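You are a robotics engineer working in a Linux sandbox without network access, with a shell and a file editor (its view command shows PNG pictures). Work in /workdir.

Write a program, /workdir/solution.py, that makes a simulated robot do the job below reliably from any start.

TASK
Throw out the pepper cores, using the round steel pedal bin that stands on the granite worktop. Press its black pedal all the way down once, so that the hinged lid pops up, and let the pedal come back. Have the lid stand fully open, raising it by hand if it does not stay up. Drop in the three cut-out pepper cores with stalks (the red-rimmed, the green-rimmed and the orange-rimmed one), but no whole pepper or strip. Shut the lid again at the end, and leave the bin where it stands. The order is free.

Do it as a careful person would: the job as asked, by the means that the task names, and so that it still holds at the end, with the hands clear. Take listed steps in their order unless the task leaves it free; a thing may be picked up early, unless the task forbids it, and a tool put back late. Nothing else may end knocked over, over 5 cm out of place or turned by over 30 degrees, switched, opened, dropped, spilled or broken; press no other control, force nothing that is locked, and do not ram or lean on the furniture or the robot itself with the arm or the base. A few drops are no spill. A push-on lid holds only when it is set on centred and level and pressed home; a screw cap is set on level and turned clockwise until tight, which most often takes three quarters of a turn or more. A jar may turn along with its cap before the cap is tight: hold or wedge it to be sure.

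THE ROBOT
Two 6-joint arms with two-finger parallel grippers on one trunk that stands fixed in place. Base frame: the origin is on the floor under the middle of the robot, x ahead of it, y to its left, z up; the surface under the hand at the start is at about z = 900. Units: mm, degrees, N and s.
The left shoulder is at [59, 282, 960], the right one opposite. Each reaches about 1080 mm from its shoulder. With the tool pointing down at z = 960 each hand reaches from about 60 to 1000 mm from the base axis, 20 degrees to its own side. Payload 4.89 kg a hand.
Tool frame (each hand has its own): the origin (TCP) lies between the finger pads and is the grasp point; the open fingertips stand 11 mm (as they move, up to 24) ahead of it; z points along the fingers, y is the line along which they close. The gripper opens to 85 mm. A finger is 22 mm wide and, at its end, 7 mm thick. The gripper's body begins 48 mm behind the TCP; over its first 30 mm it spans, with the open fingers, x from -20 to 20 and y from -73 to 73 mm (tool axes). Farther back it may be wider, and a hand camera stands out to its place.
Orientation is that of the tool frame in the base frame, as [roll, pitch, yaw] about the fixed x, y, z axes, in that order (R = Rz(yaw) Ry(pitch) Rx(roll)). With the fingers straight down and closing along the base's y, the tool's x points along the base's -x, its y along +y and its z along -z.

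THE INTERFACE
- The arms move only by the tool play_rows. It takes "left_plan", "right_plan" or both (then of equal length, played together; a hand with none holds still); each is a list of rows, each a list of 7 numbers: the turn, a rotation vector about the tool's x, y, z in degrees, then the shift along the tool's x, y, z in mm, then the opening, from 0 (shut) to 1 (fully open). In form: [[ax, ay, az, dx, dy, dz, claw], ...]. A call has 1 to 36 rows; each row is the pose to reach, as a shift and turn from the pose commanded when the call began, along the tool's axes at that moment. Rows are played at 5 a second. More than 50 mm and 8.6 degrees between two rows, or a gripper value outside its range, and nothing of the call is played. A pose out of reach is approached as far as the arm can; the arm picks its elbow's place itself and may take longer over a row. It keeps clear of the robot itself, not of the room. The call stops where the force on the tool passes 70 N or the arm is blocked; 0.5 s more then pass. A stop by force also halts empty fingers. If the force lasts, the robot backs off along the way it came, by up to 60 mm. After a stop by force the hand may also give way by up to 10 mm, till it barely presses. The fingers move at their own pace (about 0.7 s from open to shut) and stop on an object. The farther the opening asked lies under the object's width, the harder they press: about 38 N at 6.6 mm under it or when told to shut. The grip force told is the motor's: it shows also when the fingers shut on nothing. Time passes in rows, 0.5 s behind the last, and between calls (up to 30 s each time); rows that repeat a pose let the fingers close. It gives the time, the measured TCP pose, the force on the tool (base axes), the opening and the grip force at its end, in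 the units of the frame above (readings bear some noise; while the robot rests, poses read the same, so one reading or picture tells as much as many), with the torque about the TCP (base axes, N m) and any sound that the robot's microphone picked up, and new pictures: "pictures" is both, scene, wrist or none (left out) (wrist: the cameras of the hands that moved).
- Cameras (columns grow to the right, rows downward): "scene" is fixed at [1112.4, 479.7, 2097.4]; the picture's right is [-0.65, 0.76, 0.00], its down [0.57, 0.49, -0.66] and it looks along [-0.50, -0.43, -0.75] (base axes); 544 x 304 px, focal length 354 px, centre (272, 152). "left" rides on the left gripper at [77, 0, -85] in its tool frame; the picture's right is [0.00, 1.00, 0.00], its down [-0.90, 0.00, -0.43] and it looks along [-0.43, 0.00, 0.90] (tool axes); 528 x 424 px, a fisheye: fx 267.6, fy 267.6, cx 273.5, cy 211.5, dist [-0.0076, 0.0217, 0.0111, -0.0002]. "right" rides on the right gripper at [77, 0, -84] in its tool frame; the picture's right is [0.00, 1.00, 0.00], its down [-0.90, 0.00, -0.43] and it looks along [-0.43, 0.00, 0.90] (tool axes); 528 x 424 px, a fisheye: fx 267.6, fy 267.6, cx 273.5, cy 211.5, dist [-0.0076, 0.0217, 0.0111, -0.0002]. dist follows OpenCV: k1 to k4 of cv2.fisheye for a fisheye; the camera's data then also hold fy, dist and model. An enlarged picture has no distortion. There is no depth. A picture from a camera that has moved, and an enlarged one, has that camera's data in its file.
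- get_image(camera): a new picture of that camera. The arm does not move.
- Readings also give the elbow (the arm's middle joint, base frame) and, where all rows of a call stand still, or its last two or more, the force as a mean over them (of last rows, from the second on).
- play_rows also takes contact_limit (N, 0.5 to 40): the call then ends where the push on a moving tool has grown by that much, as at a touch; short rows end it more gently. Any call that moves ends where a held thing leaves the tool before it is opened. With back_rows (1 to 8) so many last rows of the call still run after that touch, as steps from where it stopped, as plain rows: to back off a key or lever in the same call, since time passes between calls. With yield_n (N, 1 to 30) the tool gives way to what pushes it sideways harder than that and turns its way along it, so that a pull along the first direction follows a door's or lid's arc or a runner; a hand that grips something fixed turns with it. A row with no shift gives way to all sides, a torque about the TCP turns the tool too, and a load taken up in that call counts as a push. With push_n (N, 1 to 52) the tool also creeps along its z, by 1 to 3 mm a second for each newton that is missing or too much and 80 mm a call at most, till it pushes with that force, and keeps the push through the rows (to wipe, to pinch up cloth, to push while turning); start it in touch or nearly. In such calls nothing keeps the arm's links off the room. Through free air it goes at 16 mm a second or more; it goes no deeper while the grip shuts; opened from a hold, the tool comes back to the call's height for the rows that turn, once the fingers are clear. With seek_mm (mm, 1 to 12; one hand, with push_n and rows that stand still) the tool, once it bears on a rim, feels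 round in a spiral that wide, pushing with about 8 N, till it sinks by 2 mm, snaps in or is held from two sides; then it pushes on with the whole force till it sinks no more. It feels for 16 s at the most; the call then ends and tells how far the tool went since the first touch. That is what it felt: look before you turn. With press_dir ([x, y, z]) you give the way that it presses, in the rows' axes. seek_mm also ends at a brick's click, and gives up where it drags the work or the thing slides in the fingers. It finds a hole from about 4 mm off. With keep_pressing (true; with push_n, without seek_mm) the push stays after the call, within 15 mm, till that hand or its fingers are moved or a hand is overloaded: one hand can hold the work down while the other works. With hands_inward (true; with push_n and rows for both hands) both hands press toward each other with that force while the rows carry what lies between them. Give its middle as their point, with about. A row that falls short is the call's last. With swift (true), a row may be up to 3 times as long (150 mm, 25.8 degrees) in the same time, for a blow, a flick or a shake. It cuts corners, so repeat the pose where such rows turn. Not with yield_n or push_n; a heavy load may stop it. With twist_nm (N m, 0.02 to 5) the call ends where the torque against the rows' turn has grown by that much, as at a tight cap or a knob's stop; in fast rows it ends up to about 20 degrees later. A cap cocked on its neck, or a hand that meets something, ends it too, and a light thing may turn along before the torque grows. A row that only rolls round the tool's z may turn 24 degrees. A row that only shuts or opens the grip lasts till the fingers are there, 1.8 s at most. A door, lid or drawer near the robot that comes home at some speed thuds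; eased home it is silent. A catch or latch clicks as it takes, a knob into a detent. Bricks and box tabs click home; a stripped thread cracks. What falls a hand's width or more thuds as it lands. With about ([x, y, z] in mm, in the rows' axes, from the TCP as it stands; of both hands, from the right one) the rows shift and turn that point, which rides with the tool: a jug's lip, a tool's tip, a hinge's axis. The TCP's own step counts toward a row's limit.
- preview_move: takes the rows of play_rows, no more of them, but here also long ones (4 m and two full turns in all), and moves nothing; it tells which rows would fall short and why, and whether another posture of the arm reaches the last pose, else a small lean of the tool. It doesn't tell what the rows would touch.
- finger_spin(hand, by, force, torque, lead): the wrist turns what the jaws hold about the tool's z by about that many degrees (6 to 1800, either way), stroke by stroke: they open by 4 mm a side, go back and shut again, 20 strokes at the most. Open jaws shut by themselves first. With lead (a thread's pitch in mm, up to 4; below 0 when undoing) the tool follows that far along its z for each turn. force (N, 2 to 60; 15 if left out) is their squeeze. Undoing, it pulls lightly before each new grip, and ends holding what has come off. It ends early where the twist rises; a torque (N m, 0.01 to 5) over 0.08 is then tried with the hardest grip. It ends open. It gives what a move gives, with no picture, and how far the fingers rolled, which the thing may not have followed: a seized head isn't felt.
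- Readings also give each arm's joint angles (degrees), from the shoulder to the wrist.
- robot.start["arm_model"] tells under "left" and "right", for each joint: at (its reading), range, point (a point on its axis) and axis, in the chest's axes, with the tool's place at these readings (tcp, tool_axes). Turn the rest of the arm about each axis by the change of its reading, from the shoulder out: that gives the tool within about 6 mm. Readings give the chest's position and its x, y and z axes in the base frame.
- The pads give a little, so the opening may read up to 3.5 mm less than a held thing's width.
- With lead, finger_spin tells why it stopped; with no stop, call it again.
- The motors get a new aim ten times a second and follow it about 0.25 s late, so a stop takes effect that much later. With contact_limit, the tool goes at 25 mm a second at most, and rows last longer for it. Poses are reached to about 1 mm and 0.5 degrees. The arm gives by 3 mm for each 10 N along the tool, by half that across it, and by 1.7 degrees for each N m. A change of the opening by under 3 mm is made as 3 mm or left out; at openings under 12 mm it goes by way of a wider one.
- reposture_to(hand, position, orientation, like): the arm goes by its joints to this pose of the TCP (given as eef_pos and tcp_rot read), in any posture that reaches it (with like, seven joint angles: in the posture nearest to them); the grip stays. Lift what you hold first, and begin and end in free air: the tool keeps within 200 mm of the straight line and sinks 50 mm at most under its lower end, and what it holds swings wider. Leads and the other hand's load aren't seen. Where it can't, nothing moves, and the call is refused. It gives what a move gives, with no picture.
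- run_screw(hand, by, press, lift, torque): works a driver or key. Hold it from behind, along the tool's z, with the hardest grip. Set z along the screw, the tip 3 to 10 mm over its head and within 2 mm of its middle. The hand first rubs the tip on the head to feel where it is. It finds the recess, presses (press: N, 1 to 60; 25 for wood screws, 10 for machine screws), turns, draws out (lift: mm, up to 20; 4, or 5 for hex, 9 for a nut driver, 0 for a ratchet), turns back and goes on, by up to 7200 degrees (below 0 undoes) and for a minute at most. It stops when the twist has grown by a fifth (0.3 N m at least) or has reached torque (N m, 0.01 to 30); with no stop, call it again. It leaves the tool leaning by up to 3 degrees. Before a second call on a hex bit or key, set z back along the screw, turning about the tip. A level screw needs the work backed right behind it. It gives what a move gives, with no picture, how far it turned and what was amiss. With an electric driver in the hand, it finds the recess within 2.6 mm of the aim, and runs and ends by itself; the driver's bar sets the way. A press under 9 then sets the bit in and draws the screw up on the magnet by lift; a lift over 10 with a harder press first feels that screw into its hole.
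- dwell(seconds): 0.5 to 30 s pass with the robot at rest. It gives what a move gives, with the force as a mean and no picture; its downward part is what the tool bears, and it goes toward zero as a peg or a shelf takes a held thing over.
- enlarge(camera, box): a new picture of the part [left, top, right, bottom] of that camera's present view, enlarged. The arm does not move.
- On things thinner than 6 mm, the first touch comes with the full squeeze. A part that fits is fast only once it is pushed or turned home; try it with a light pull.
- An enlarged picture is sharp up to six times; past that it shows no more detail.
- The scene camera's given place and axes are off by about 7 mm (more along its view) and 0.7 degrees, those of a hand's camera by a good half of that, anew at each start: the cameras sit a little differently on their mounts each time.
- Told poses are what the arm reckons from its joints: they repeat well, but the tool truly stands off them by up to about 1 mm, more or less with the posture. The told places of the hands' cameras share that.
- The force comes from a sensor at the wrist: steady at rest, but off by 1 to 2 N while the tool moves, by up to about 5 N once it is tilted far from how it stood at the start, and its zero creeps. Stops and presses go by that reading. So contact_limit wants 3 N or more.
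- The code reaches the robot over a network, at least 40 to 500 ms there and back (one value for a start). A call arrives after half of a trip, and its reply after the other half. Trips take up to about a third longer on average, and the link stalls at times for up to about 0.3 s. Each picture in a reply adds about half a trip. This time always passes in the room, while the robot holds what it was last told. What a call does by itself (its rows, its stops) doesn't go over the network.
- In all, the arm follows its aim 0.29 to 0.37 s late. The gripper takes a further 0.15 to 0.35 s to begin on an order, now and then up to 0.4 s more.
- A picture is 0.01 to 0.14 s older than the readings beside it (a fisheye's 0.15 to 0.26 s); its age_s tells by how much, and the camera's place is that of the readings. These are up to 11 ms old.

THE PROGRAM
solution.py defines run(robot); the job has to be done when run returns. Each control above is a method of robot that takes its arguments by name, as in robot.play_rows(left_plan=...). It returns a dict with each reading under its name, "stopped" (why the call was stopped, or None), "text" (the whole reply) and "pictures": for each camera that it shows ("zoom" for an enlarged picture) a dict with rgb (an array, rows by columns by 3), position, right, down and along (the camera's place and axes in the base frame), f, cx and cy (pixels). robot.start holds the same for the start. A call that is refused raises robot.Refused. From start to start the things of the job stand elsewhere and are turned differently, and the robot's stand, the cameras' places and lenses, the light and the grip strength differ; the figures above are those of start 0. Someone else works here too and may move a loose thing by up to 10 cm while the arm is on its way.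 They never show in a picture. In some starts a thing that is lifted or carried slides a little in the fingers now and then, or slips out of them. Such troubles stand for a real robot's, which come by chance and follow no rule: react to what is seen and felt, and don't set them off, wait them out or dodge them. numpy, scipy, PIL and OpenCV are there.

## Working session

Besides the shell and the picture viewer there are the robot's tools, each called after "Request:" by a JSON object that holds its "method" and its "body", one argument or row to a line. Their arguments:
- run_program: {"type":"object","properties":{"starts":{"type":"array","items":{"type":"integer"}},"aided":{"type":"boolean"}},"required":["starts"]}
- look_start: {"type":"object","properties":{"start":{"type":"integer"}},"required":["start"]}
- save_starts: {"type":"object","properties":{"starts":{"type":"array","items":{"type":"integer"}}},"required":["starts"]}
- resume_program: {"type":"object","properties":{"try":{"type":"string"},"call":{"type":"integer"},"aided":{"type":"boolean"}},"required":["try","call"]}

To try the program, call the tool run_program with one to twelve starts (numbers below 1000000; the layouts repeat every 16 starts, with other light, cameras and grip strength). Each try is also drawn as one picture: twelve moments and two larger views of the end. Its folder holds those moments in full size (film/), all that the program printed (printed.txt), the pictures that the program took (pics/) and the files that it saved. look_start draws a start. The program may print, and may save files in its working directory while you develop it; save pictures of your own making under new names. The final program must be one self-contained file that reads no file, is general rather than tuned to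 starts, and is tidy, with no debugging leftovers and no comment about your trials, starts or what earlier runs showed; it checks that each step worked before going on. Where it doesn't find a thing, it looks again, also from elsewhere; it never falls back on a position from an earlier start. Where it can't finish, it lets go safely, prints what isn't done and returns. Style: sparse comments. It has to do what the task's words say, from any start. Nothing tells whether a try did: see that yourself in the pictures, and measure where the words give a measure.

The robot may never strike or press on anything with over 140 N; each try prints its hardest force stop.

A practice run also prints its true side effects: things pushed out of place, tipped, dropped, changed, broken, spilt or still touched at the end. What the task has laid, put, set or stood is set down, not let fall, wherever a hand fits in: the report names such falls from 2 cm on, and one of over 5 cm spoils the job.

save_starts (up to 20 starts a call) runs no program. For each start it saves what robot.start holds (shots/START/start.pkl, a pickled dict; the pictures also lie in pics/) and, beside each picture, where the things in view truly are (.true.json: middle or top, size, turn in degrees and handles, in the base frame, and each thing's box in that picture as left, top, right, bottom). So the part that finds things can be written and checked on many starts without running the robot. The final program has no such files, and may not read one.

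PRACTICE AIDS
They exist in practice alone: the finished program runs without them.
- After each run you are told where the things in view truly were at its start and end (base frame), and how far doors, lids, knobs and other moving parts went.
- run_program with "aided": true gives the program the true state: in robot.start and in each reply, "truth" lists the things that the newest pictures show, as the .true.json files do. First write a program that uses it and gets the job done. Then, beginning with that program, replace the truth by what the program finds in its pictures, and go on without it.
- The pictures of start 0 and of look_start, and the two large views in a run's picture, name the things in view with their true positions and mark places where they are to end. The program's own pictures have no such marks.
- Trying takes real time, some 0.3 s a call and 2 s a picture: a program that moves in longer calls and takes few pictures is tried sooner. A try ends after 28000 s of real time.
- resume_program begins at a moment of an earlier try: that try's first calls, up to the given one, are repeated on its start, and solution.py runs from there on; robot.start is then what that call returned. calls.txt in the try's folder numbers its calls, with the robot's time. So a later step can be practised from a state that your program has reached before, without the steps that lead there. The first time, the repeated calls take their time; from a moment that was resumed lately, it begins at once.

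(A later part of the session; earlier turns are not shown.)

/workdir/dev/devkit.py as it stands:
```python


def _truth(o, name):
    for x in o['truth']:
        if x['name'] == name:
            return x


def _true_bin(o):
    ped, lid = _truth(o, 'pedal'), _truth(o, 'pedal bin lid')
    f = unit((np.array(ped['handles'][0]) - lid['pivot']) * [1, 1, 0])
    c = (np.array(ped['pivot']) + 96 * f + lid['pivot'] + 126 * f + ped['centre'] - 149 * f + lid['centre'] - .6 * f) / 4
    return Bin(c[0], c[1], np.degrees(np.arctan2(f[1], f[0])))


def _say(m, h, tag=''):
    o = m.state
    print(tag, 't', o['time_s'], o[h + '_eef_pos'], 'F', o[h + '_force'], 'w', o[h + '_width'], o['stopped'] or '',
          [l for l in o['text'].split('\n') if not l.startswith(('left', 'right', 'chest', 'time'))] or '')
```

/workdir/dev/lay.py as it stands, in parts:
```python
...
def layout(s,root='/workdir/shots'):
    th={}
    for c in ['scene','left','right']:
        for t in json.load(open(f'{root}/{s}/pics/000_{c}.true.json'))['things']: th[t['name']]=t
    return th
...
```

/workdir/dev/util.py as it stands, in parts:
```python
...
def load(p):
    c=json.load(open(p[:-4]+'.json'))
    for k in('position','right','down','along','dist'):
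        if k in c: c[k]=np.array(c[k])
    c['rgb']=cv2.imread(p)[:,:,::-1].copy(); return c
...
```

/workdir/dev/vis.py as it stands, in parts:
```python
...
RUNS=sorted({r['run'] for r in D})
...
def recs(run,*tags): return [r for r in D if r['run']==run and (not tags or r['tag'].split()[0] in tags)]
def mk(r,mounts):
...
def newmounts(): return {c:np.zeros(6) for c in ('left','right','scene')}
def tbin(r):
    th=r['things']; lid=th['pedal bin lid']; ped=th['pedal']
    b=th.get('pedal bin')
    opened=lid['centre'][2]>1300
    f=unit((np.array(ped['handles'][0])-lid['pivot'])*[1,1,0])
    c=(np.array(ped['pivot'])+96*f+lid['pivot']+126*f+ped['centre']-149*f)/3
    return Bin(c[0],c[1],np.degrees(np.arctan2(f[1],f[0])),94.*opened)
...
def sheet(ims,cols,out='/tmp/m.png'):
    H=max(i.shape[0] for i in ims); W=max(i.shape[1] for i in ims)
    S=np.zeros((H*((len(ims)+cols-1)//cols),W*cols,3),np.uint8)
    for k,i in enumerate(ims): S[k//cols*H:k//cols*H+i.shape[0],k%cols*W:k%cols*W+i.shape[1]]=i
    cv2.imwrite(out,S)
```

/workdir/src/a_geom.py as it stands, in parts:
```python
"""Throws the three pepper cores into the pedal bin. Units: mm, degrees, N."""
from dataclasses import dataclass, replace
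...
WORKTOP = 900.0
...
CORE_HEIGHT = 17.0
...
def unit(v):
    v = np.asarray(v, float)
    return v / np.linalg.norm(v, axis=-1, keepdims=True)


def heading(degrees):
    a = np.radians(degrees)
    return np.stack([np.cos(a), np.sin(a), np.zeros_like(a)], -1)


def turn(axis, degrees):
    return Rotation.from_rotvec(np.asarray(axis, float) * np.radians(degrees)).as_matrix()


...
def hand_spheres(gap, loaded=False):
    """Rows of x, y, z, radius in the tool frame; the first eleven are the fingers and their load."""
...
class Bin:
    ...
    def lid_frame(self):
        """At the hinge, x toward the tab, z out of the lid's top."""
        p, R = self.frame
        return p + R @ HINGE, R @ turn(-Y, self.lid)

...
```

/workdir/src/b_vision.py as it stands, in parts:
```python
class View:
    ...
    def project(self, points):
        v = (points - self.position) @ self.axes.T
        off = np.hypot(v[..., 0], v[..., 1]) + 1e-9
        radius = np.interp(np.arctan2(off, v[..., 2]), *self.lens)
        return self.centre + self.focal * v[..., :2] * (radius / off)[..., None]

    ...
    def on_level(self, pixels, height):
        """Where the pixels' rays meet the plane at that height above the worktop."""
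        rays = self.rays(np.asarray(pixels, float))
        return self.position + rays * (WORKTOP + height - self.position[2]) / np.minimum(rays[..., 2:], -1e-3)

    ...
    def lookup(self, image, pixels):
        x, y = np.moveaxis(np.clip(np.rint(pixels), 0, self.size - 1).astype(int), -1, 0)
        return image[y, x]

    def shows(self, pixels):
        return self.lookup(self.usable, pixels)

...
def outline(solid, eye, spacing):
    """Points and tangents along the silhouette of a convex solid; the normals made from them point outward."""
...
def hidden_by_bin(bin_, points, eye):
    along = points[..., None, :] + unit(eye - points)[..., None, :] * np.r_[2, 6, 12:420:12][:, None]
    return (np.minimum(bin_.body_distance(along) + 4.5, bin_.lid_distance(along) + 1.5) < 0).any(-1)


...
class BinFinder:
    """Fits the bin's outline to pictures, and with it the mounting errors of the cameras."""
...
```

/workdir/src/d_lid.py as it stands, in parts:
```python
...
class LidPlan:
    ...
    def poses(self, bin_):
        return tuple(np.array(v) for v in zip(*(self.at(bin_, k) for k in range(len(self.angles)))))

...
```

View /tmp/m.png

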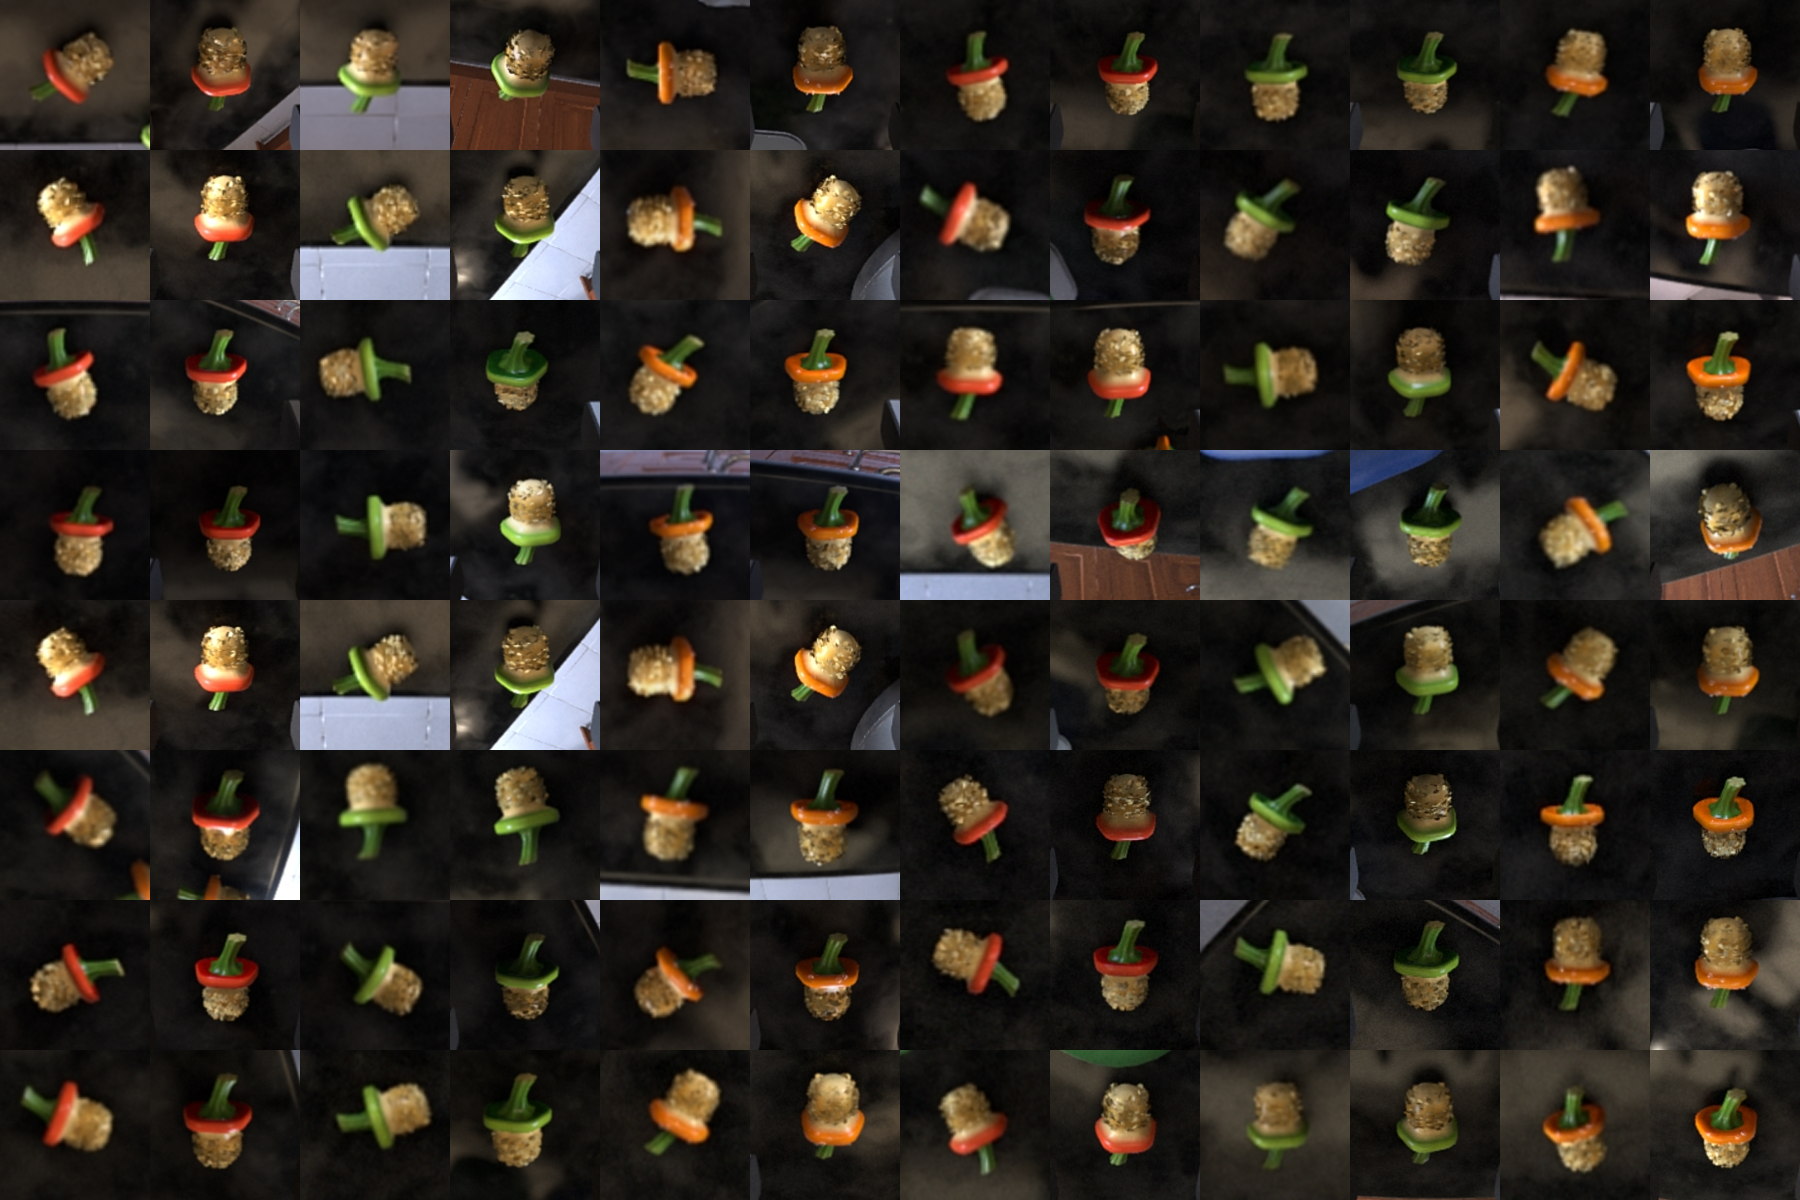

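```bash
cd /workdir && cat >> dev/vis.py <<'E'
def calibrated(run):
    F=BinFinder(); R=recs(run,'survey','bin'); F.fit([mk(r,F.mounts) for r in R],tbin(R[-1]),learn=True); return F
E
cat > /tmp/c.py <<'E'
exec(open('/workdir/dev/vis.py').read())
acc={n:[] for n in('red','green','orange')}; cols=[]
g=np.stack(np.meshgrid(np.arange(-50,50,.5),np.arange(50,-50,-.5)),-1)
for run in RUNS:
    F=calibrated(run)
    first={}
    for r in recs(run):
        for n in acc:
            t=r['things'].get(n+' pepper core')
            if t and t['centre'][2]<925:
                first.setdefault(n,t['centre'])
                if np.hypot(*np.subtract(t['centre'],first[n])[:2])>4: print(run,n,r['tag'],first[n],t['centre']); first[n]=t['centre']
    for name in acc:
        r=[r for r in D if r['run']==run and r['tag']=='hover '+name][0]
        v=mk(r,F.mounts); t=r['things'][name+' pepper core']; c=np.array(t['centre'])
        P=c+g[...,:1]*heading(np.array(t['yaw']))+g[...,1:]*heading(np.array(t['yaw']+90))
        im=cv2.remap(v.rgb,v.project(P).astype(np.float32),None,cv2.INTER_LINEAR); acc[name].append(im)
print(t)
ims=[]
for n in acc:
    ims+= [cv2.resize(np.mean(acc[n],0)[:,:,::-1].astype(np.uint8),(200,200))]+[a[:,:,::-1].astype(np.uint8) for a in acc[n][2:9]]
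for i in ims: i[::20,::20]=255
sheet(ims,8); pickle.dump(acc,open('/tmp/acc.pkl','wb'))
E
python3 /tmp/c.py
```

```text
{'name': 'orange pepper core', 'centre': [866.0, -137.0, 917.0], 'size': [59.0, 42.0, 35.0], 'yaw': -167.0, 'tilt': 1, 'foot_top_z': [899.0, 935.0]}
```

View /tmp/m.png

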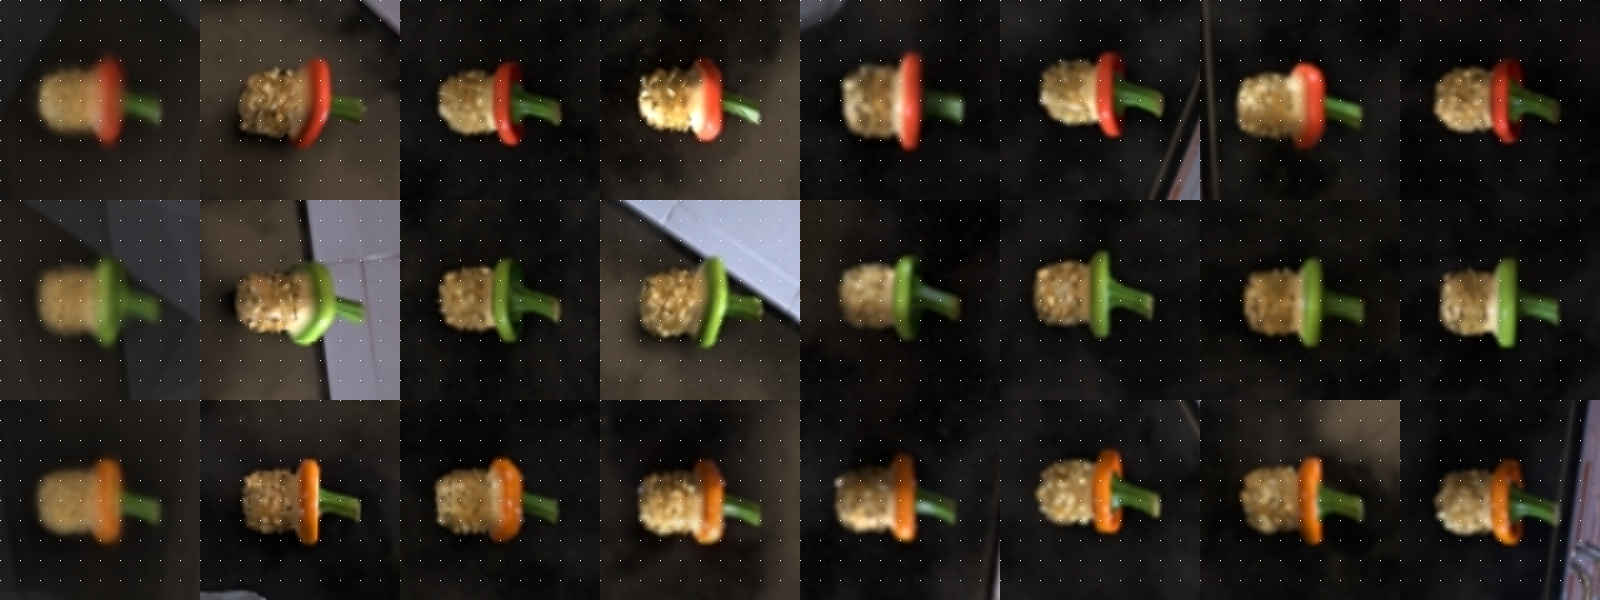

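```bash
cd /workdir && python3 - <<'E'
import pickle,numpy as np
acc=pickle.load(open('/tmp/acc.pkl','rb'))
for n in acc:
    m=np.mean(acc[n],0); print(n,m[85:115,55:85].mean((0,1)).round(),m[80:120,106:112].mean((0,1)).round(),m[100:110,132:150].mean((0,1)).round(),m[:20].mean((0,1)).round())
E
cat > src/bb_cores.py <<'E'


RIM_COLOURS = {"red": (165, 52, 30), "green": (92, 120, 38), "orange": (180, 98, 25)}


@dataclass
class Core:
    """place is its middle, yaw the way that its stalk points."""
    place: np.ndarray
    yaw: float
    colour: str
    match: float
    grain: float


def core_model():
    """Surface points of a core, stalk toward x, with their parts (plug 1, rim 2, rim's face 3, stalk 4)."""
    profile = [(-30, 0, 1), (-29, 8, 1), (-24, 14.5, 1), (-5, 15.5, 1), (0, 18, 2), (2, 21, 2), (6, 21, 2),
               (8.5, 18, 3), (8, 8, 4), (14, 5, 4), (28, 4.5, 4), (29, 0, 4)]
    rows = []
    for (x0, r0, part), (x1, r1, _) in zip(profile, profile[1:]):
        for s in np.arange(0, 1, 1.2 / np.hypot(x1 - x0, r1 - r0)):
            x, r = x0 + s * (x1 - x0), r0 + s * (r1 - r0)
            a = np.arange(0, 2 * np.pi, 1.2 / max(r, 1))
            rows.append(np.column_stack(np.broadcast_arrays(x, r * np.cos(a), np.clip(r * np.sin(a), -17.5, 17.5), part)))
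    return np.vstack(rows)


CORE_MODEL = core_model()


def opponent(rgb):
    """Red against green, yellow against blue, and a little of the brightness."""
    return rgb @ np.array([[0.9, 0.5, 0.1], [-0.9, 0.5, 0.1], [0, -1, 0.1]], np.float32)


def level_grid(centre, half, step, height):
    x, y = np.meshgrid(*(c + np.arange(-h, h + 0.1, step) for c, h in zip(centre, half)), indexing="ij")
    return np.stack([x, y, np.full_like(x, WORKTOP + height)], -1)


def resampled(view, grid, image):
    return cv2.remap(image, view.project(grid).astype(np.float32), None, cv2.INTER_LINEAR)


def core_templates(ray, yaws, pitch, blur):
    """Pictures of the three cores seen along the ray, flattened onto a level at 2 mm a pixel, with weights."""
    palettes = np.array([[(22, 21, 20), (150, 113, 60), rim, np.multiply(rim, 0.6), (62, 86, 30)]
                         for rim in RIM_COLOURS.values()], np.float32)
    templates, weights = [], []
    for yaw in yaws:
        points = CORE_MODEL[:, :3] @ (turn(Z, yaw) @ turn(-Y, pitch)).T
        order = np.argsort(-points @ ray)
        i, j = np.clip(np.rint((points - ray * points[:, 2:] / ray[2])[order, :2] / 2).astype(int) + 23, 0, 46).T
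        parts = np.zeros((47, 47), np.uint8)
        parts[i, j] = CORE_MODEL[order, 3]
        templates.append([cv2.GaussianBlur(opponent(p)[parts], (0, 0), blur / 2) for p in palettes])
        weights.append(cv2.GaussianBlur(cv2.dilate(np.float32(parts > 0), np.ones((5, 5))), (0, 0), 1.5 + blur / 2))
    return np.array(templates).reshape(len(yaws), 3, -1, 3), np.array(weights).reshape(len(yaws), -1)


def match_core(view, place, yaws, pitch=0.0, slack=8):
    """The best match of a core within slack pixels of the place."""
    grain = np.linalg.norm(place - view.position) / view.focal[0]
    templates, weights = core_templates(unit(place - view.position), yaws, pitch, max(1.1 * grain, 1.6))
    grid = level_grid(place[:2], [2.0 * (23 + slack)] * 2, 2.0, place[2] - WORKTOP)
    patch = opponent(resampled(view, grid, cv2.GaussianBlur(view.rgb, (0, 0), max(1.1 / grain, 0.3))))
    windows = np.lib.stride_tricks.sliding_window_view(patch, (47, 47), (0, 1)).reshape(-1, 3, 47 * 47)
    weights /= weights.sum(1, keepdims=True)
    templates -= np.einsum("yn,ycnk->yck", weights, templates)[:, :, None]
    weighted = templates * weights[:, None, :, None]
    products = windows.reshape(len(windows), -1) @ weighted.transpose(0, 1, 3, 2).reshape(3 * len(yaws), -1).T
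    spread = (windows ** 2).sum(1) @ weights.T - ((windows @ weights.T) ** 2).sum(1) + 20
    scores = products.reshape(len(windows), -1, 3) / np.sqrt(spread[..., None] * (weighted * templates).sum((2, 3)))
    at, yaw, colour = np.unravel_index(scores.argmax(), scores.shape)
    i, j = divmod(at, 2 * slack + 1)
    return Core(grid[i + 23, j + 23], yaws[yaw], list(RIM_COLOURS)[colour], scores.max(), grain)


def find_cores(view, bin_, centre=(680, 0), half=(480, 760), least=0.6):
    """The cores that the picture shows lying in that part of the worktop, the best match first."""
    grid = level_grid(centre, half, 4.0, CORE_HEIGHT)
    rgb = resampled(view, grid, cv2.GaussianBlur(view.rgb, (0, 0), 0.7))
    warmth = rgb[..., :2].max(-1) - rgb[..., 2]
    blob = cv2.GaussianBlur(warmth, (0, 0), 2.5) - cv2.GaussianBlur(warmth, (0, 0), 7)
    peaks = (blob == ndimage.maximum_filter(blob, 9)) & (blob > 6) & view.shows(view.project(grid))
    places = grid[peaks][np.argsort(-blob[peaks])]
    places = places[(unit(places - view.position)[:, 2] < -0.4) & ~hidden_by_bin(bin_, places, view.position)]
    found = []
    for place in places[:40]:
        core = match_core(view, place, np.arange(0.0, 360, 30))
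        if core.match > least - 0.1:
            core = match_core(view, core.place, core.yaw + np.arange(-20.0, 21, 5), slack=3)
        if core.match > least and all(np.linalg.norm(core.place - other.place) > 30 for other in found):
            found.append(core)
    return sorted(found, key=lambda core: -core.match)
E
cat > /tmp/c.py <<'E'
exec(open('/workdir/dev/vis.py').read())
import collections
P=collections.defaultdict(list); N=collections.defaultdict(list); T=[]
for run in RUNS[::int(sys.argv[1])]:
    F=calibrated(run)
    for r in recs(run,'survey','bin','hover','pick'):
        v=mk(r,F.mounts); b=tbin(r); t0=time.time()
        C=find_cores(v,b,least=.55); T.append(time.time()-t0)
        kind='scene' if r['cam']=='scene' else 'far' if r['tag'] in('survey','bin') else 'near'
        tr={n:r['things'].get(n+' pepper core') for n in RIM_COLOURS}
        tr={n:t for n,t in tr.items() if t and t['centre'][2]<925 and not (r['tag']=='pick '+n and r['gap']<45)}
        for n,t in tr.items():
            c=np.array(t['centre'],float); ring=c+heading(np.arange(0,360,45.))*25
            vis=v.shows(v.project(ring)).all() and not hidden_by_bin(b,ring,v.position).any() and unit(c-v.position)[2]<-.45
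            hit=[k for k in C if np.linalg.norm(k.place-c)<35]
            C=[k for k in C if np.linalg.norm(k.place-c)>=35]
            if vis:
                k=hit[0] if hit else None
                P[kind].append((k.match,np.linalg.norm(k.place-c),abs((k.yaw-t['yaw']+180)%360-180),k.colour==n,k.grain,r['png'],n) if k else (0,0,0,0,0,r['png'],n))
        for k in C:
            if not (r['tag'].startswith('pick') and r['gap']<45): N[kind].append((round(k.match,2),k.colour,k.place[:2].round().tolist(),round(k.grain,1),r['png'][13:]))
print('time',np.mean(T),np.max(T))
for kind in P:
    A=np.array([p[:5] for p in P[kind]],float); print(kind,len(A),'match pct',np.percentile(A[:,0],[0,2,10,50]).round(2).tolist(),'err',np.percentile(A[:,1],[50,90,100]),'yaw',np.percentile(A[:,2],[50,90,100]),'col',A[:,3].mean().round(2))
    print('  worst',[(round(float(p[0]),2),p[5][18:],p[6]) for p in sorted(P[kind])[:4]])
    print('  false',len(N[kind]),[(float(n[0]),*n[1:3],float(n[3]),n[4]) for n in sorted(N[kind])[::-1][:4]])
pickle.dump((P,N),open('/tmp/pn.pkl','wb'))
E
python3 /tmp/c.py 3
```

```text
red [154. 119.  67.] [159.  67.  38.] [63. 83. 36.] [28. 27. 25.]
green [150. 118.  67.] [ 96. 112.  44.] [68. 90. 39.] [45. 44. 46.]
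orange [148. 115.  65.] [176. 102.  35.] [65. 84. 36.] [29. 27. 24.]Traceback (most recent call last):
  File "/tmp/c.py", line 8, in <module>
    C=find_cores(v,b,least=.55); T.append(time.time()-t0)
  File "<string>", line 562, in find_cores
  File "<string>", line 548, in match_core
TypeError: Core.__init__() takes 3 positional arguments but 6 were given
```

```bash
cd /workdir && python3 - <<'E'
p='src/e_job.py'; s=open(p).read()
s=s[:s.index("\n\n@dataclass\nclass Core")]
open(p,'w').write(s)
E
time python3 /tmp/c.py 3
```

```text
time 0.37789902422163224 0.7576375007629395
far 65 match pct [0.0, 0.66, 0.71, 0.87] err [ 2.2  6.  15.1] yaw [  3.   14.2 143. ] col 0.97
  worst [(0.0, 'start26/pics/011_right.png', 'orange'), (0.65, 'start24/pics/011_left.png', 'green'), (0.66, 'start0/pics/008_left.png', 'orange'), (0.66, 'start0/pics/003_left.png', 'orange')]
  false 122 [(0.75, 'orange', [838.0, 646.0], 4.6, '/014_start21/pics/005_right.png'), (0.7300000190734863, 'orange', [550.0, 478.0], 3.5, '/017_start26/pics/008_right.png'), (0.7200000286102295, 'green', [494.0, 514.0], 2.5, '/017_start26/pics/004_left.png'), (0.7099999785423279, 'red', [896.0, -676.0], 3.5, '/014_start24/pics/005_right.png')]
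scene 17 match pct [0.75, 0.77, 0.82, 0.89] err [5.  7.7 9.2] yaw [ 4.   9.4 10. ] col 0.94
  worst [(0.75, 'start29/pics/006_scene.png', 'red'), (0.82, 'start26/pics/006_scene.png', 'green'), (0.82, 'start21/pics/006_scene.png', 'green'), (0.83, 'start21/pics/006_scene.png', 'red')]
  false 31 [(0.7599999904632568, 'orange', [380.0, -100.0], 5.1, '/014_start21/pics/006_scene.png'), (0.7300000190734863, 'red', [1076.0, 756.0], 5.1, '/014_start17/pics/006_scene.png'), (0.7200000286102295, 'orange', [446.0, -500.0], 5.2, '/014_start21/pics/006_scene.png'), (0.699999988079071, 'orange', [750.0, -756.0], 4.9, '/009_start0/pics/006_scene.png')]
near 97 match pct [0.0, 0.62, 0.78, 0.89] err [3.3 5.1 7.7] yaw [  2.   5. 148.] col 0.97
  worst [(0.0, 'start0/pics/074_right.png', 'green'), (0.0, 'start17/pics/087_left.png', 'orange'), (0.68, 'start29/pics/057_left.png', 'green'), (0.68, 'start24/pics/100_right.png', 'orange')]
  false 72 [(0.6700000166893005, 'red', [690.0, 336.0], 0.7, '/014_start21/pics/079_left.png'), (0.6700000166893005, 'orange', [986.0, -322.0], 1.0, '/009_start0/pics/055_right.png'), (0.6700000166893005, 'green', [578.0, 90.0], 1.2, '/014_start21/pics/054_left.png'), (0.6600000262260437, 'green', [742.0, -90.0], 0.7, '/009_start0/pics/092_right.png')]
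real	0m43.868s
user	1m25.379s
sys	0m0.554s
```

```bash
cd /workdir && cat > /tmp/d.py <<'E'
exec(open('/workdir/dev/vis.py').read())
P,N=pickle.load(open('/tmp/pn.pkl','rb')); M=newmounts(); by={r['png']:r for r in D}
def crop(png,c,txt):
    v=mk(by[png],M); px=v.project(c); rad=max(70*v.focal[0]/np.linalg.norm(c-v.position),8)
    im=cv2.getRectSubPix(v.rgb.astype(np.uint8),(int(2*rad),int(2*rad)),tuple(np.clip(px,0,v.size-1)))
    im=cv2.resize(im[:,:,::-1],(150,150),interpolation=cv2.INTER_CUBIC); cv2.putText(im,txt,(2,12),0,.45,(255,255,0),1); return im
ims=[]
for kind in sys.argv[1:] or ('near','far'):
    for p in sorted(P[kind])[:12]: ims.append(crop(p[5],np.array(by[p[5]]['things'][p[6]+' pepper core']['centre'],float),f"T {p[0]:.2f} {p[2]:.0f}"))
    for n in (sorted(N[kind])[::-1]*12)[:12]: ims.append(crop('/workdir/runs'+n[4],np.r_[n[2],917],f"F {n[0]:.2f} {n[1]}"))
sheet(ims,12)
E
python3 /tmp/d.py
```

```text
(no output)
```

View /tmp/m.png

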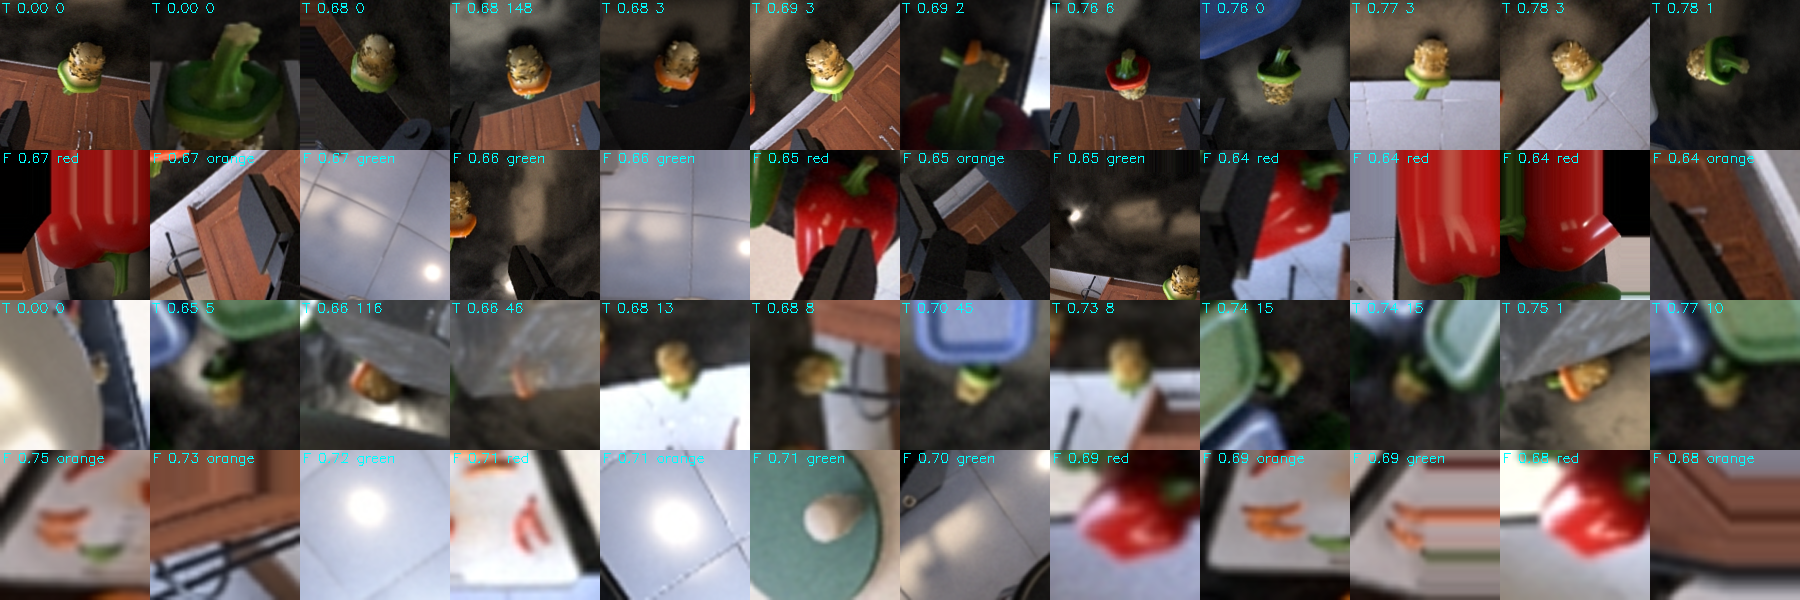

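```bash
cd /workdir && python3 - <<'E'
p='src/bb_cores.py'; s=open(p).read()
a=s.index("def core_templates"); b=s.index("def find_cores")
s=s[:a]+'''def core_parts(ray, yaw, pitch):
    """Which part of a core is seen along the ray, flattened onto a level at 2 mm a pixel."""
    points = CORE_MODEL[:, :3] @ (turn(Z, yaw) @ turn(-Y, pitch)).T
    order = np.argsort(-points @ ray)
    i, j = np.clip(np.rint((points - ray * points[:, 2:] / ray[2])[order, :2] / 2).astype(int) + 23, 0, 46).T
    parts = np.zeros((47, 47), np.uint8)
    parts[i, j] = CORE_MODEL[order, 3]
    return parts


def match_core(view, place, yaws, pitch=0.0, slack=8):
    """The best match of a core within slack pixels of the place: by shape first, then by each part's hue."""
    grain = np.linalg.norm(place - view.position) / view.focal[0]
    blur = max(0.55 * grain, 0.8)
    parts = [core_parts(unit(place - view.position), yaw, pitch) for yaw in yaws]
    drawn = np.array([[cv2.GaussianBlur(palette[p], (0, 0), blur) for palette in opponent(PALETTES)] for p in parts])
    weights = np.array([cv2.GaussianBlur(cv2.dilate(np.float32(p > 0), np.ones((5, 5))), (0, 0), 1.5 + blur).ravel() for p in parts])
    weights /= weights.sum(1, keepdims=True)
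    templates = drawn.reshape(len(yaws), 3, -1, 3).transpose(0, 1, 3, 2)
    templates = templates - templates @ weights[:, None, :, None]
    weighted = templates * weights[:, None, None]

    grid = level_grid(place[:2], [2.0 * (23 + slack)] * 2, 2.0, place[2] - WORKTOP)
    patch = opponent(resampled(view, grid, cv2.GaussianBlur(view.rgb, (0, 0), max(1.1 / grain, 0.3))))
    windows = np.lib.stride_tricks.sliding_window_view(patch, (47, 47), (0, 1)).reshape(-1, 3, 47 * 47)
    products = windows.reshape(len(windows), -1) @ weighted.reshape(3 * len(yaws), -1).T
    spread = (windows ** 2).sum(1) @ weights.T - ((windows @ weights.T) ** 2).sum(1) + 20
    scores = products.reshape(len(windows), -1, 3) / np.sqrt(spread[..., None] * (weighted * templates).sum((2, 3)))
    at, yaw, colour = np.unravel_index(scores.argmax(), scores.shape)

    i, j = divmod(at, 2 * slack + 1)
    seen, meant = patch[i:i + 47, j:j + 47], drawn[yaw, colour]
    areas = [parts[yaw] == 1, (parts[yaw] == 2) | (parts[yaw] == 3), parts[yaw] == 4]
    errors = [np.degrees(np.arccos(min(unit(seen[a].mean(0) + 1e-3) @ unit(meant[a].mean(0)), 1))) if a.sum() > 12 else 0 for a in areas]
    core = Core(grid[i + 23, j + 23], yaws[yaw], list(RIM_COLOURS)[colour], scores.max(), grain)
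    core.errors = errors + [np.linalg.norm(seen[parts[yaw] > 0].mean(0)) / np.linalg.norm(meant[parts[yaw] > 0].mean(0))]
    return core


'''+s[b:]
s=s.replace('''RIM_COLOURS = {"red": (165, 52, 30), "green": (92, 120, 38), "orange": (180, 98, 25)}
''','''RIM_COLOURS = {"red": (162, 58, 34), "green": (94, 116, 40), "orange": (178, 100, 30)}
PALETTES = np.array([[(22, 21, 20), (150, 117, 65), rim, np.multiply(rim, 0.6), (63, 86, 34)]
                     for rim in RIM_COLOURS.values()], np.float32)
''')
open(p,'w').write(s)
p='/tmp/c.py'; s=open(p).read()
s=s.replace("k.grain,r['png'],n) if k else (0,0,0,0,0,r['png'],n))","k.grain,r['png'],n,k.errors) if k else (0,0,0,0,0,r['png'],n,[0]*4))").replace("r['png'][13:]))","r['png'][13:],k.errors))")
s=s.replace("        v=mk(r,F.mounts); b","        if r['tag'].startswith('pick') and r['gap']<45: continue\n        v=mk(r,F.mounts); b")
s=s[:s.index("for kind in P:")]+"pickle.dump((P,N),open('/tmp/pn.pkl','wb'))\n"
open(p,'w').write(s)
E
time OMP_NUM_THREADS=1 python3 /tmp/c.py 1; cat > /tmp/e.py <<'E'
import pickle,numpy as np
np.set_printoptions(precision=2,suppress=True,linewidth=200)
P,N=pickle.load(open('/tmp/pn.pkl','rb'))
for k in P:
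    A=np.array([[p[0],*p[7]] for p in P[k] if p[0]>0 and p[2]<30]); B=np.array([[n[0],*n[5]] for n in N[k]])
    print(k,len(P[k]),len(A),len(B)); print(np.percentile(A,[0,2,50,95,99,100],axis=0)); print(np.percentile(B,[0,5,50,100],axis=0))
    f=lambda A: A[:,0]-np.maximum(A[:,1]-8,0)/100-np.maximum(A[:,2]-12,0)/150-np.maximum(A[:,3]-20,0)/300
    print('  true',np.sort(f(A))[:10],'\n  false',np.sort(f(B))[::-1][:10])
E
python3 /tmp/e.py
```

```text
time 0.4986875323114785 1.253399133682251
far 188 177 309
[[ 0.63  0.44  0.33  0.    0.33]
 [ 0.66  0.92  0.65  0.    0.4 ]
 [ 0.87  4.92  5.57 11.34  0.75]
 [ 0.94 15.93 28.55 33.47  1.02]
 [ 0.95 27.21 37.2  60.23  1.13]
 [ 0.95 41.98 40.81 72.95  1.2 ]]
[[  0.55   9.25   0.6    0.     0.18]
 [  0.55  16.48   7.79  33.96   0.37]
 [  0.59  26.73  18.66  56.87   0.81]
 [  0.76  76.46  88.88 103.22   2.31]]
  true [-0.06  0.23  0.25  0.35  0.43  0.49  0.51  0.53  0.55  0.58] 
  false [0.55 0.52 0.51 0.5  0.5  0.5  0.49 0.49 0.49 0.48]
scene 52 52 91
[[ 0.72  1.77  0.39  0.99  0.49]
 [ 0.75  2.03  0.98  2.48  0.55]
 [ 0.9   5.94  5.93 12.59  0.86]
 [ 0.96 15.11 12.6  26.08  1.26]
 [ 0.96 16.74 16.7  37.97  1.31]
 [ 0.96 18.31 18.75 44.64  1.31]]
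[[ 0.55 11.07  0.46  0.    0.23]
 [ 0.55 14.89  3.1  25.78  0.29]
 [ 0.61 25.   15.91 48.62  0.92]
 [ 0.78 53.21 56.98 74.46  2.36]]
  true [0.62 0.68 0.69 0.69 0.82 0.82 0.82 0.82 0.82 0.83] 
  false [0.61 0.6  0.59 0.53 0.52 0.52 0.51 0.5  0.5  0.49]
near 265 262 212
[[ 0.68  0.04  0.08  0.    0.5 ]
 [ 0.72  0.51  0.42  0.67  0.54]
 [ 0.87  3.91  2.49  6.64  0.83]
 [ 0.92  8.91  8.47 17.96  1.08]
 [ 0.93 13.21 10.62 34.82  1.16]
 [ 0.94 14.99 15.73 57.38  1.28]]
[[ 0.55 13.93  7.41  0.    0.16]
 [ 0.55 17.14 10.01 14.18  0.3 ]
 [ 0.59 21.17 15.9  59.98  0.68]
 [ 0.68 77.51 88.73 93.58  2.22]]
  true [0.66 0.66 0.68 0.69 0.71 0.71 0.72 0.72 0.72 0.75] 
  false [0.51 0.47 0.45 0.42 0.41 0.41 0.4  0.4  0.4  0.4 ]
real	2m22.544s
user	2m8.457s
sys	0m13.065s
```

```bash
cd /workdir && python3 - <<'E'
p='src/bb_cores.py'; s=open(p).read()
a=s.index("    errors = [np.degrees"); b=s.index("def find_cores")
s=s[:a]+'''    match = scores.max()
    for area, allowed, weight in zip(areas, (8, 12, 20), (0.01, 0.007, 0.003)):
        if area.sum() > 12:
            alike = unit(seen[area].mean(0) + 1e-3) @ unit(meant[area].mean(0))
            match -= weight * max(np.degrees(np.arccos(min(alike, 1))) - allowed, 0)
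    return Core(grid[i + 23, j + 23], yaws[yaw], list(RIM_COLOURS)[colour], match, grain)


'''+s[b:]
s=s.replace("if core.match > least - 0.1:","if core.match > least - 0.25:")
s+='''

class Clutter:
    """What may stand on the worktop: all that no camera has looked through onto bare granite."""

    CORNER, STEP = np.array([250.0, -750.0, WORKTOP + 8]), 8.0

    def __init__(self):
        self.cells = self.CORNER + np.moveaxis(np.indices((110, 188, 18), np.float32), 0, -1) * self.STEP
        self.free = np.zeros(self.cells.shape[:3], bool)

    def carve(self, view, bin_):
        pixels = np.stack(np.meshgrid(*(np.arange(n, dtype=float) for n in view.size)), -1)
        floor = view.on_level(pixels, 0)
        ahead = (abs(floor[..., :2] - [680, 0]) < [480, 800]).all(-1) & ndimage.binary_erosion(view.usable, iterations=4)
        rgb = cv2.GaussianBlur(view.rgb, (0, 0), 0.8)
        light = rgb.max(-1) + 1.5 * np.ptp(rgb, axis=-1)
        dark = light[ahead & (light < 60)]
        if len(dark) < 1000:
            return
        bare = np.uint8(ahead & (light < 1.3 * np.median(dark) + 10))
        for solid in (bin_.place(WALL_SHAPE * [1.04, 1.04, 1.04]), bin_.lid_frame[0] + LID_SHAPE @ bin_.lid_frame[1].T):
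            cv2.fillPoly(bare, [np.int32(view.project(outline(solid, view.position, 10)[0]))], 0)
        self.free |= view.lookup(ndimage.binary_erosion(bare), view.project(self.cells))

    def heights(self):
        return ~np.logical_or.accumulate(self.free, 2)

    def crowding(self, poses, gap, known):
        """For each pose, how deep the hand comes into the clutter's surroundings; known tells cells to leave out."""
        filled = ndimage.binary_opening(self.heights() & ~known(self.cells[:, :, 0])[..., None], np.ones((2, 2, 1)))
        room = ndimage.distance_transform_edt(~filled) * self.STEP - ndimage.distance_transform_edt(filled) * self.STEP
        spheres = hand_spheres(gap)
        centres = poses[0][:, None] + spheres[:, :3] @ poses[1].transpose(0, 2, 1)
        index = (centres - self.CORNER) / self.STEP
        distance = ndimage.map_coordinates(room, np.moveaxis(index, -1, 0), order=1, mode="nearest")
        distance += np.maximum(index[..., 2] - room.shape[2] + 1, 0) * self.STEP
        depth = np.maximum(spheres[:, 3] + 20 - distance, 0)
        return 0.5 * depth.max(1) + 0.05 * depth.sum(1)
'''
open(p,'w').write(s)
E
cat > /tmp/f.py <<'E'
exec(open('/workdir/dev/vis.py').read())
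ims=[]
for run in sys.argv[1:]:
    F=calibrated(run); C=Clutter(); t0=time.time()
    R=recs(run,'survey','bin')
    for r in R: C.carve(mk(r,F.mounts),tbin(r))
    H=C.heights().sum(2)
    im=cv2.applyColorMap((H*14).astype(np.uint8),cv2.COLORMAP_TURBO)[::-1,::-1]; im=cv2.resize(im,None,fx=3,fy=3,interpolation=0)
    def px(p): return int((188-(p[1]+750)/8-.5)*3),int((110-(p[0]-250)/8-.5)*3)
    b=tbin(R[0]); cv2.circle(im,px([b.x,b.y]),47,(255,255,255),1)
    cv2.polylines(im,[np.int32([px(b.place([x,y,0])) for x,y in((126,45),(174,45),(174,-45),(126,-45))])],True,(255,255,255))
    th=layout(R[0]['start']%16); th.update(R[-1]['things'])
    for n,t in th.items():
        if 'core' in n or 'bag' in n: cv2.circle(im,px(t['centre']),3,(255,255,255),-1)
    ims.append(im); print(run,round(time.time()-t0,1),th.get('freezer bag'))
sheet(ims,3)
E
python3 /tmp/f.py 014_start18 014_start24 014_start16 009_start0 017_start31 017_start30 017_start26 014_start20 017_start27
```

```text
014_start18 0.7 {'name': 'freezer bag', 'centre': [565.0, 100.0, 957.0], 'corners': [[520.0, 172.0, 900.0], [530.0, 22.0, 1004.0], [610.0, 28.0, 900.0], [600.0, 178.0, 991.0]], 'top_z': 1030.0}
014_start24 0.7 {'name': 'freezer bag', 'centre': [613.0, 55.0, 950.0], 'corners': [[558.0, -5.0, 1008.0], [664.0, -19.0, 912.0], [657.0, 120.0, 957.0], [570.0, 120.0, 900.0]], 'top_z': 1026.0}
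014_start16 0.7 {'name': 'freezer bag', 'centre': [565.0, 0.0, 957.0], 'corners': [[520.0, 72.0, 900.0], [530.0, -78.0, 1017.0], [610.0, -72.0, 900.0], [600.0, 78.0, 991.0]], 'top_z': 1030.0}
009_start0 0.7 {'name': 'freezer bag', 'centre': [565.0, 0.0, 957.0], 'corners': [[520.0, 72.0, 900.0], [530.0, -78.0, 1017.0], [610.0, -72.0, 900.0], [600.0, 78.0, 991.0]], 'top_z': 1030.0}
017_start31 0.7 {'name': 'freezer bag', 'centre': [615.0, 50.0, 957.0], 'corners': [[570.0, 122.0, 900.0], [580.0, -28.0, 1017.0], [660.0, -22.0, 900.0], [650.0, 128.0, 991.0]], 'top_z': 1030.0}
017_start30 0.7 {'name': 'freezer bag', 'centre': [785.0, -250.0, 957.0], 'corners': [[830.0, -322.0, 900.0], [820.0, -172.0, 1017.0], [740.0, -178.0, 900.0], [750.0, -328.0, 991.0]], 'top_z': 1030.0}
017_start26 0.7 None
014_start20 0.7 None
017_start27 0.6 {'name': 'freezer bag', 'centre': [803.0, -95.0, 957.0], 'corners': [[784.0, -178.0, 900.0], [882.0, -65.0, 1017.0], [822.0, -13.0, 900.0], [723.0, -126.0, 991.0]], 'top_z': 1030.0}
```

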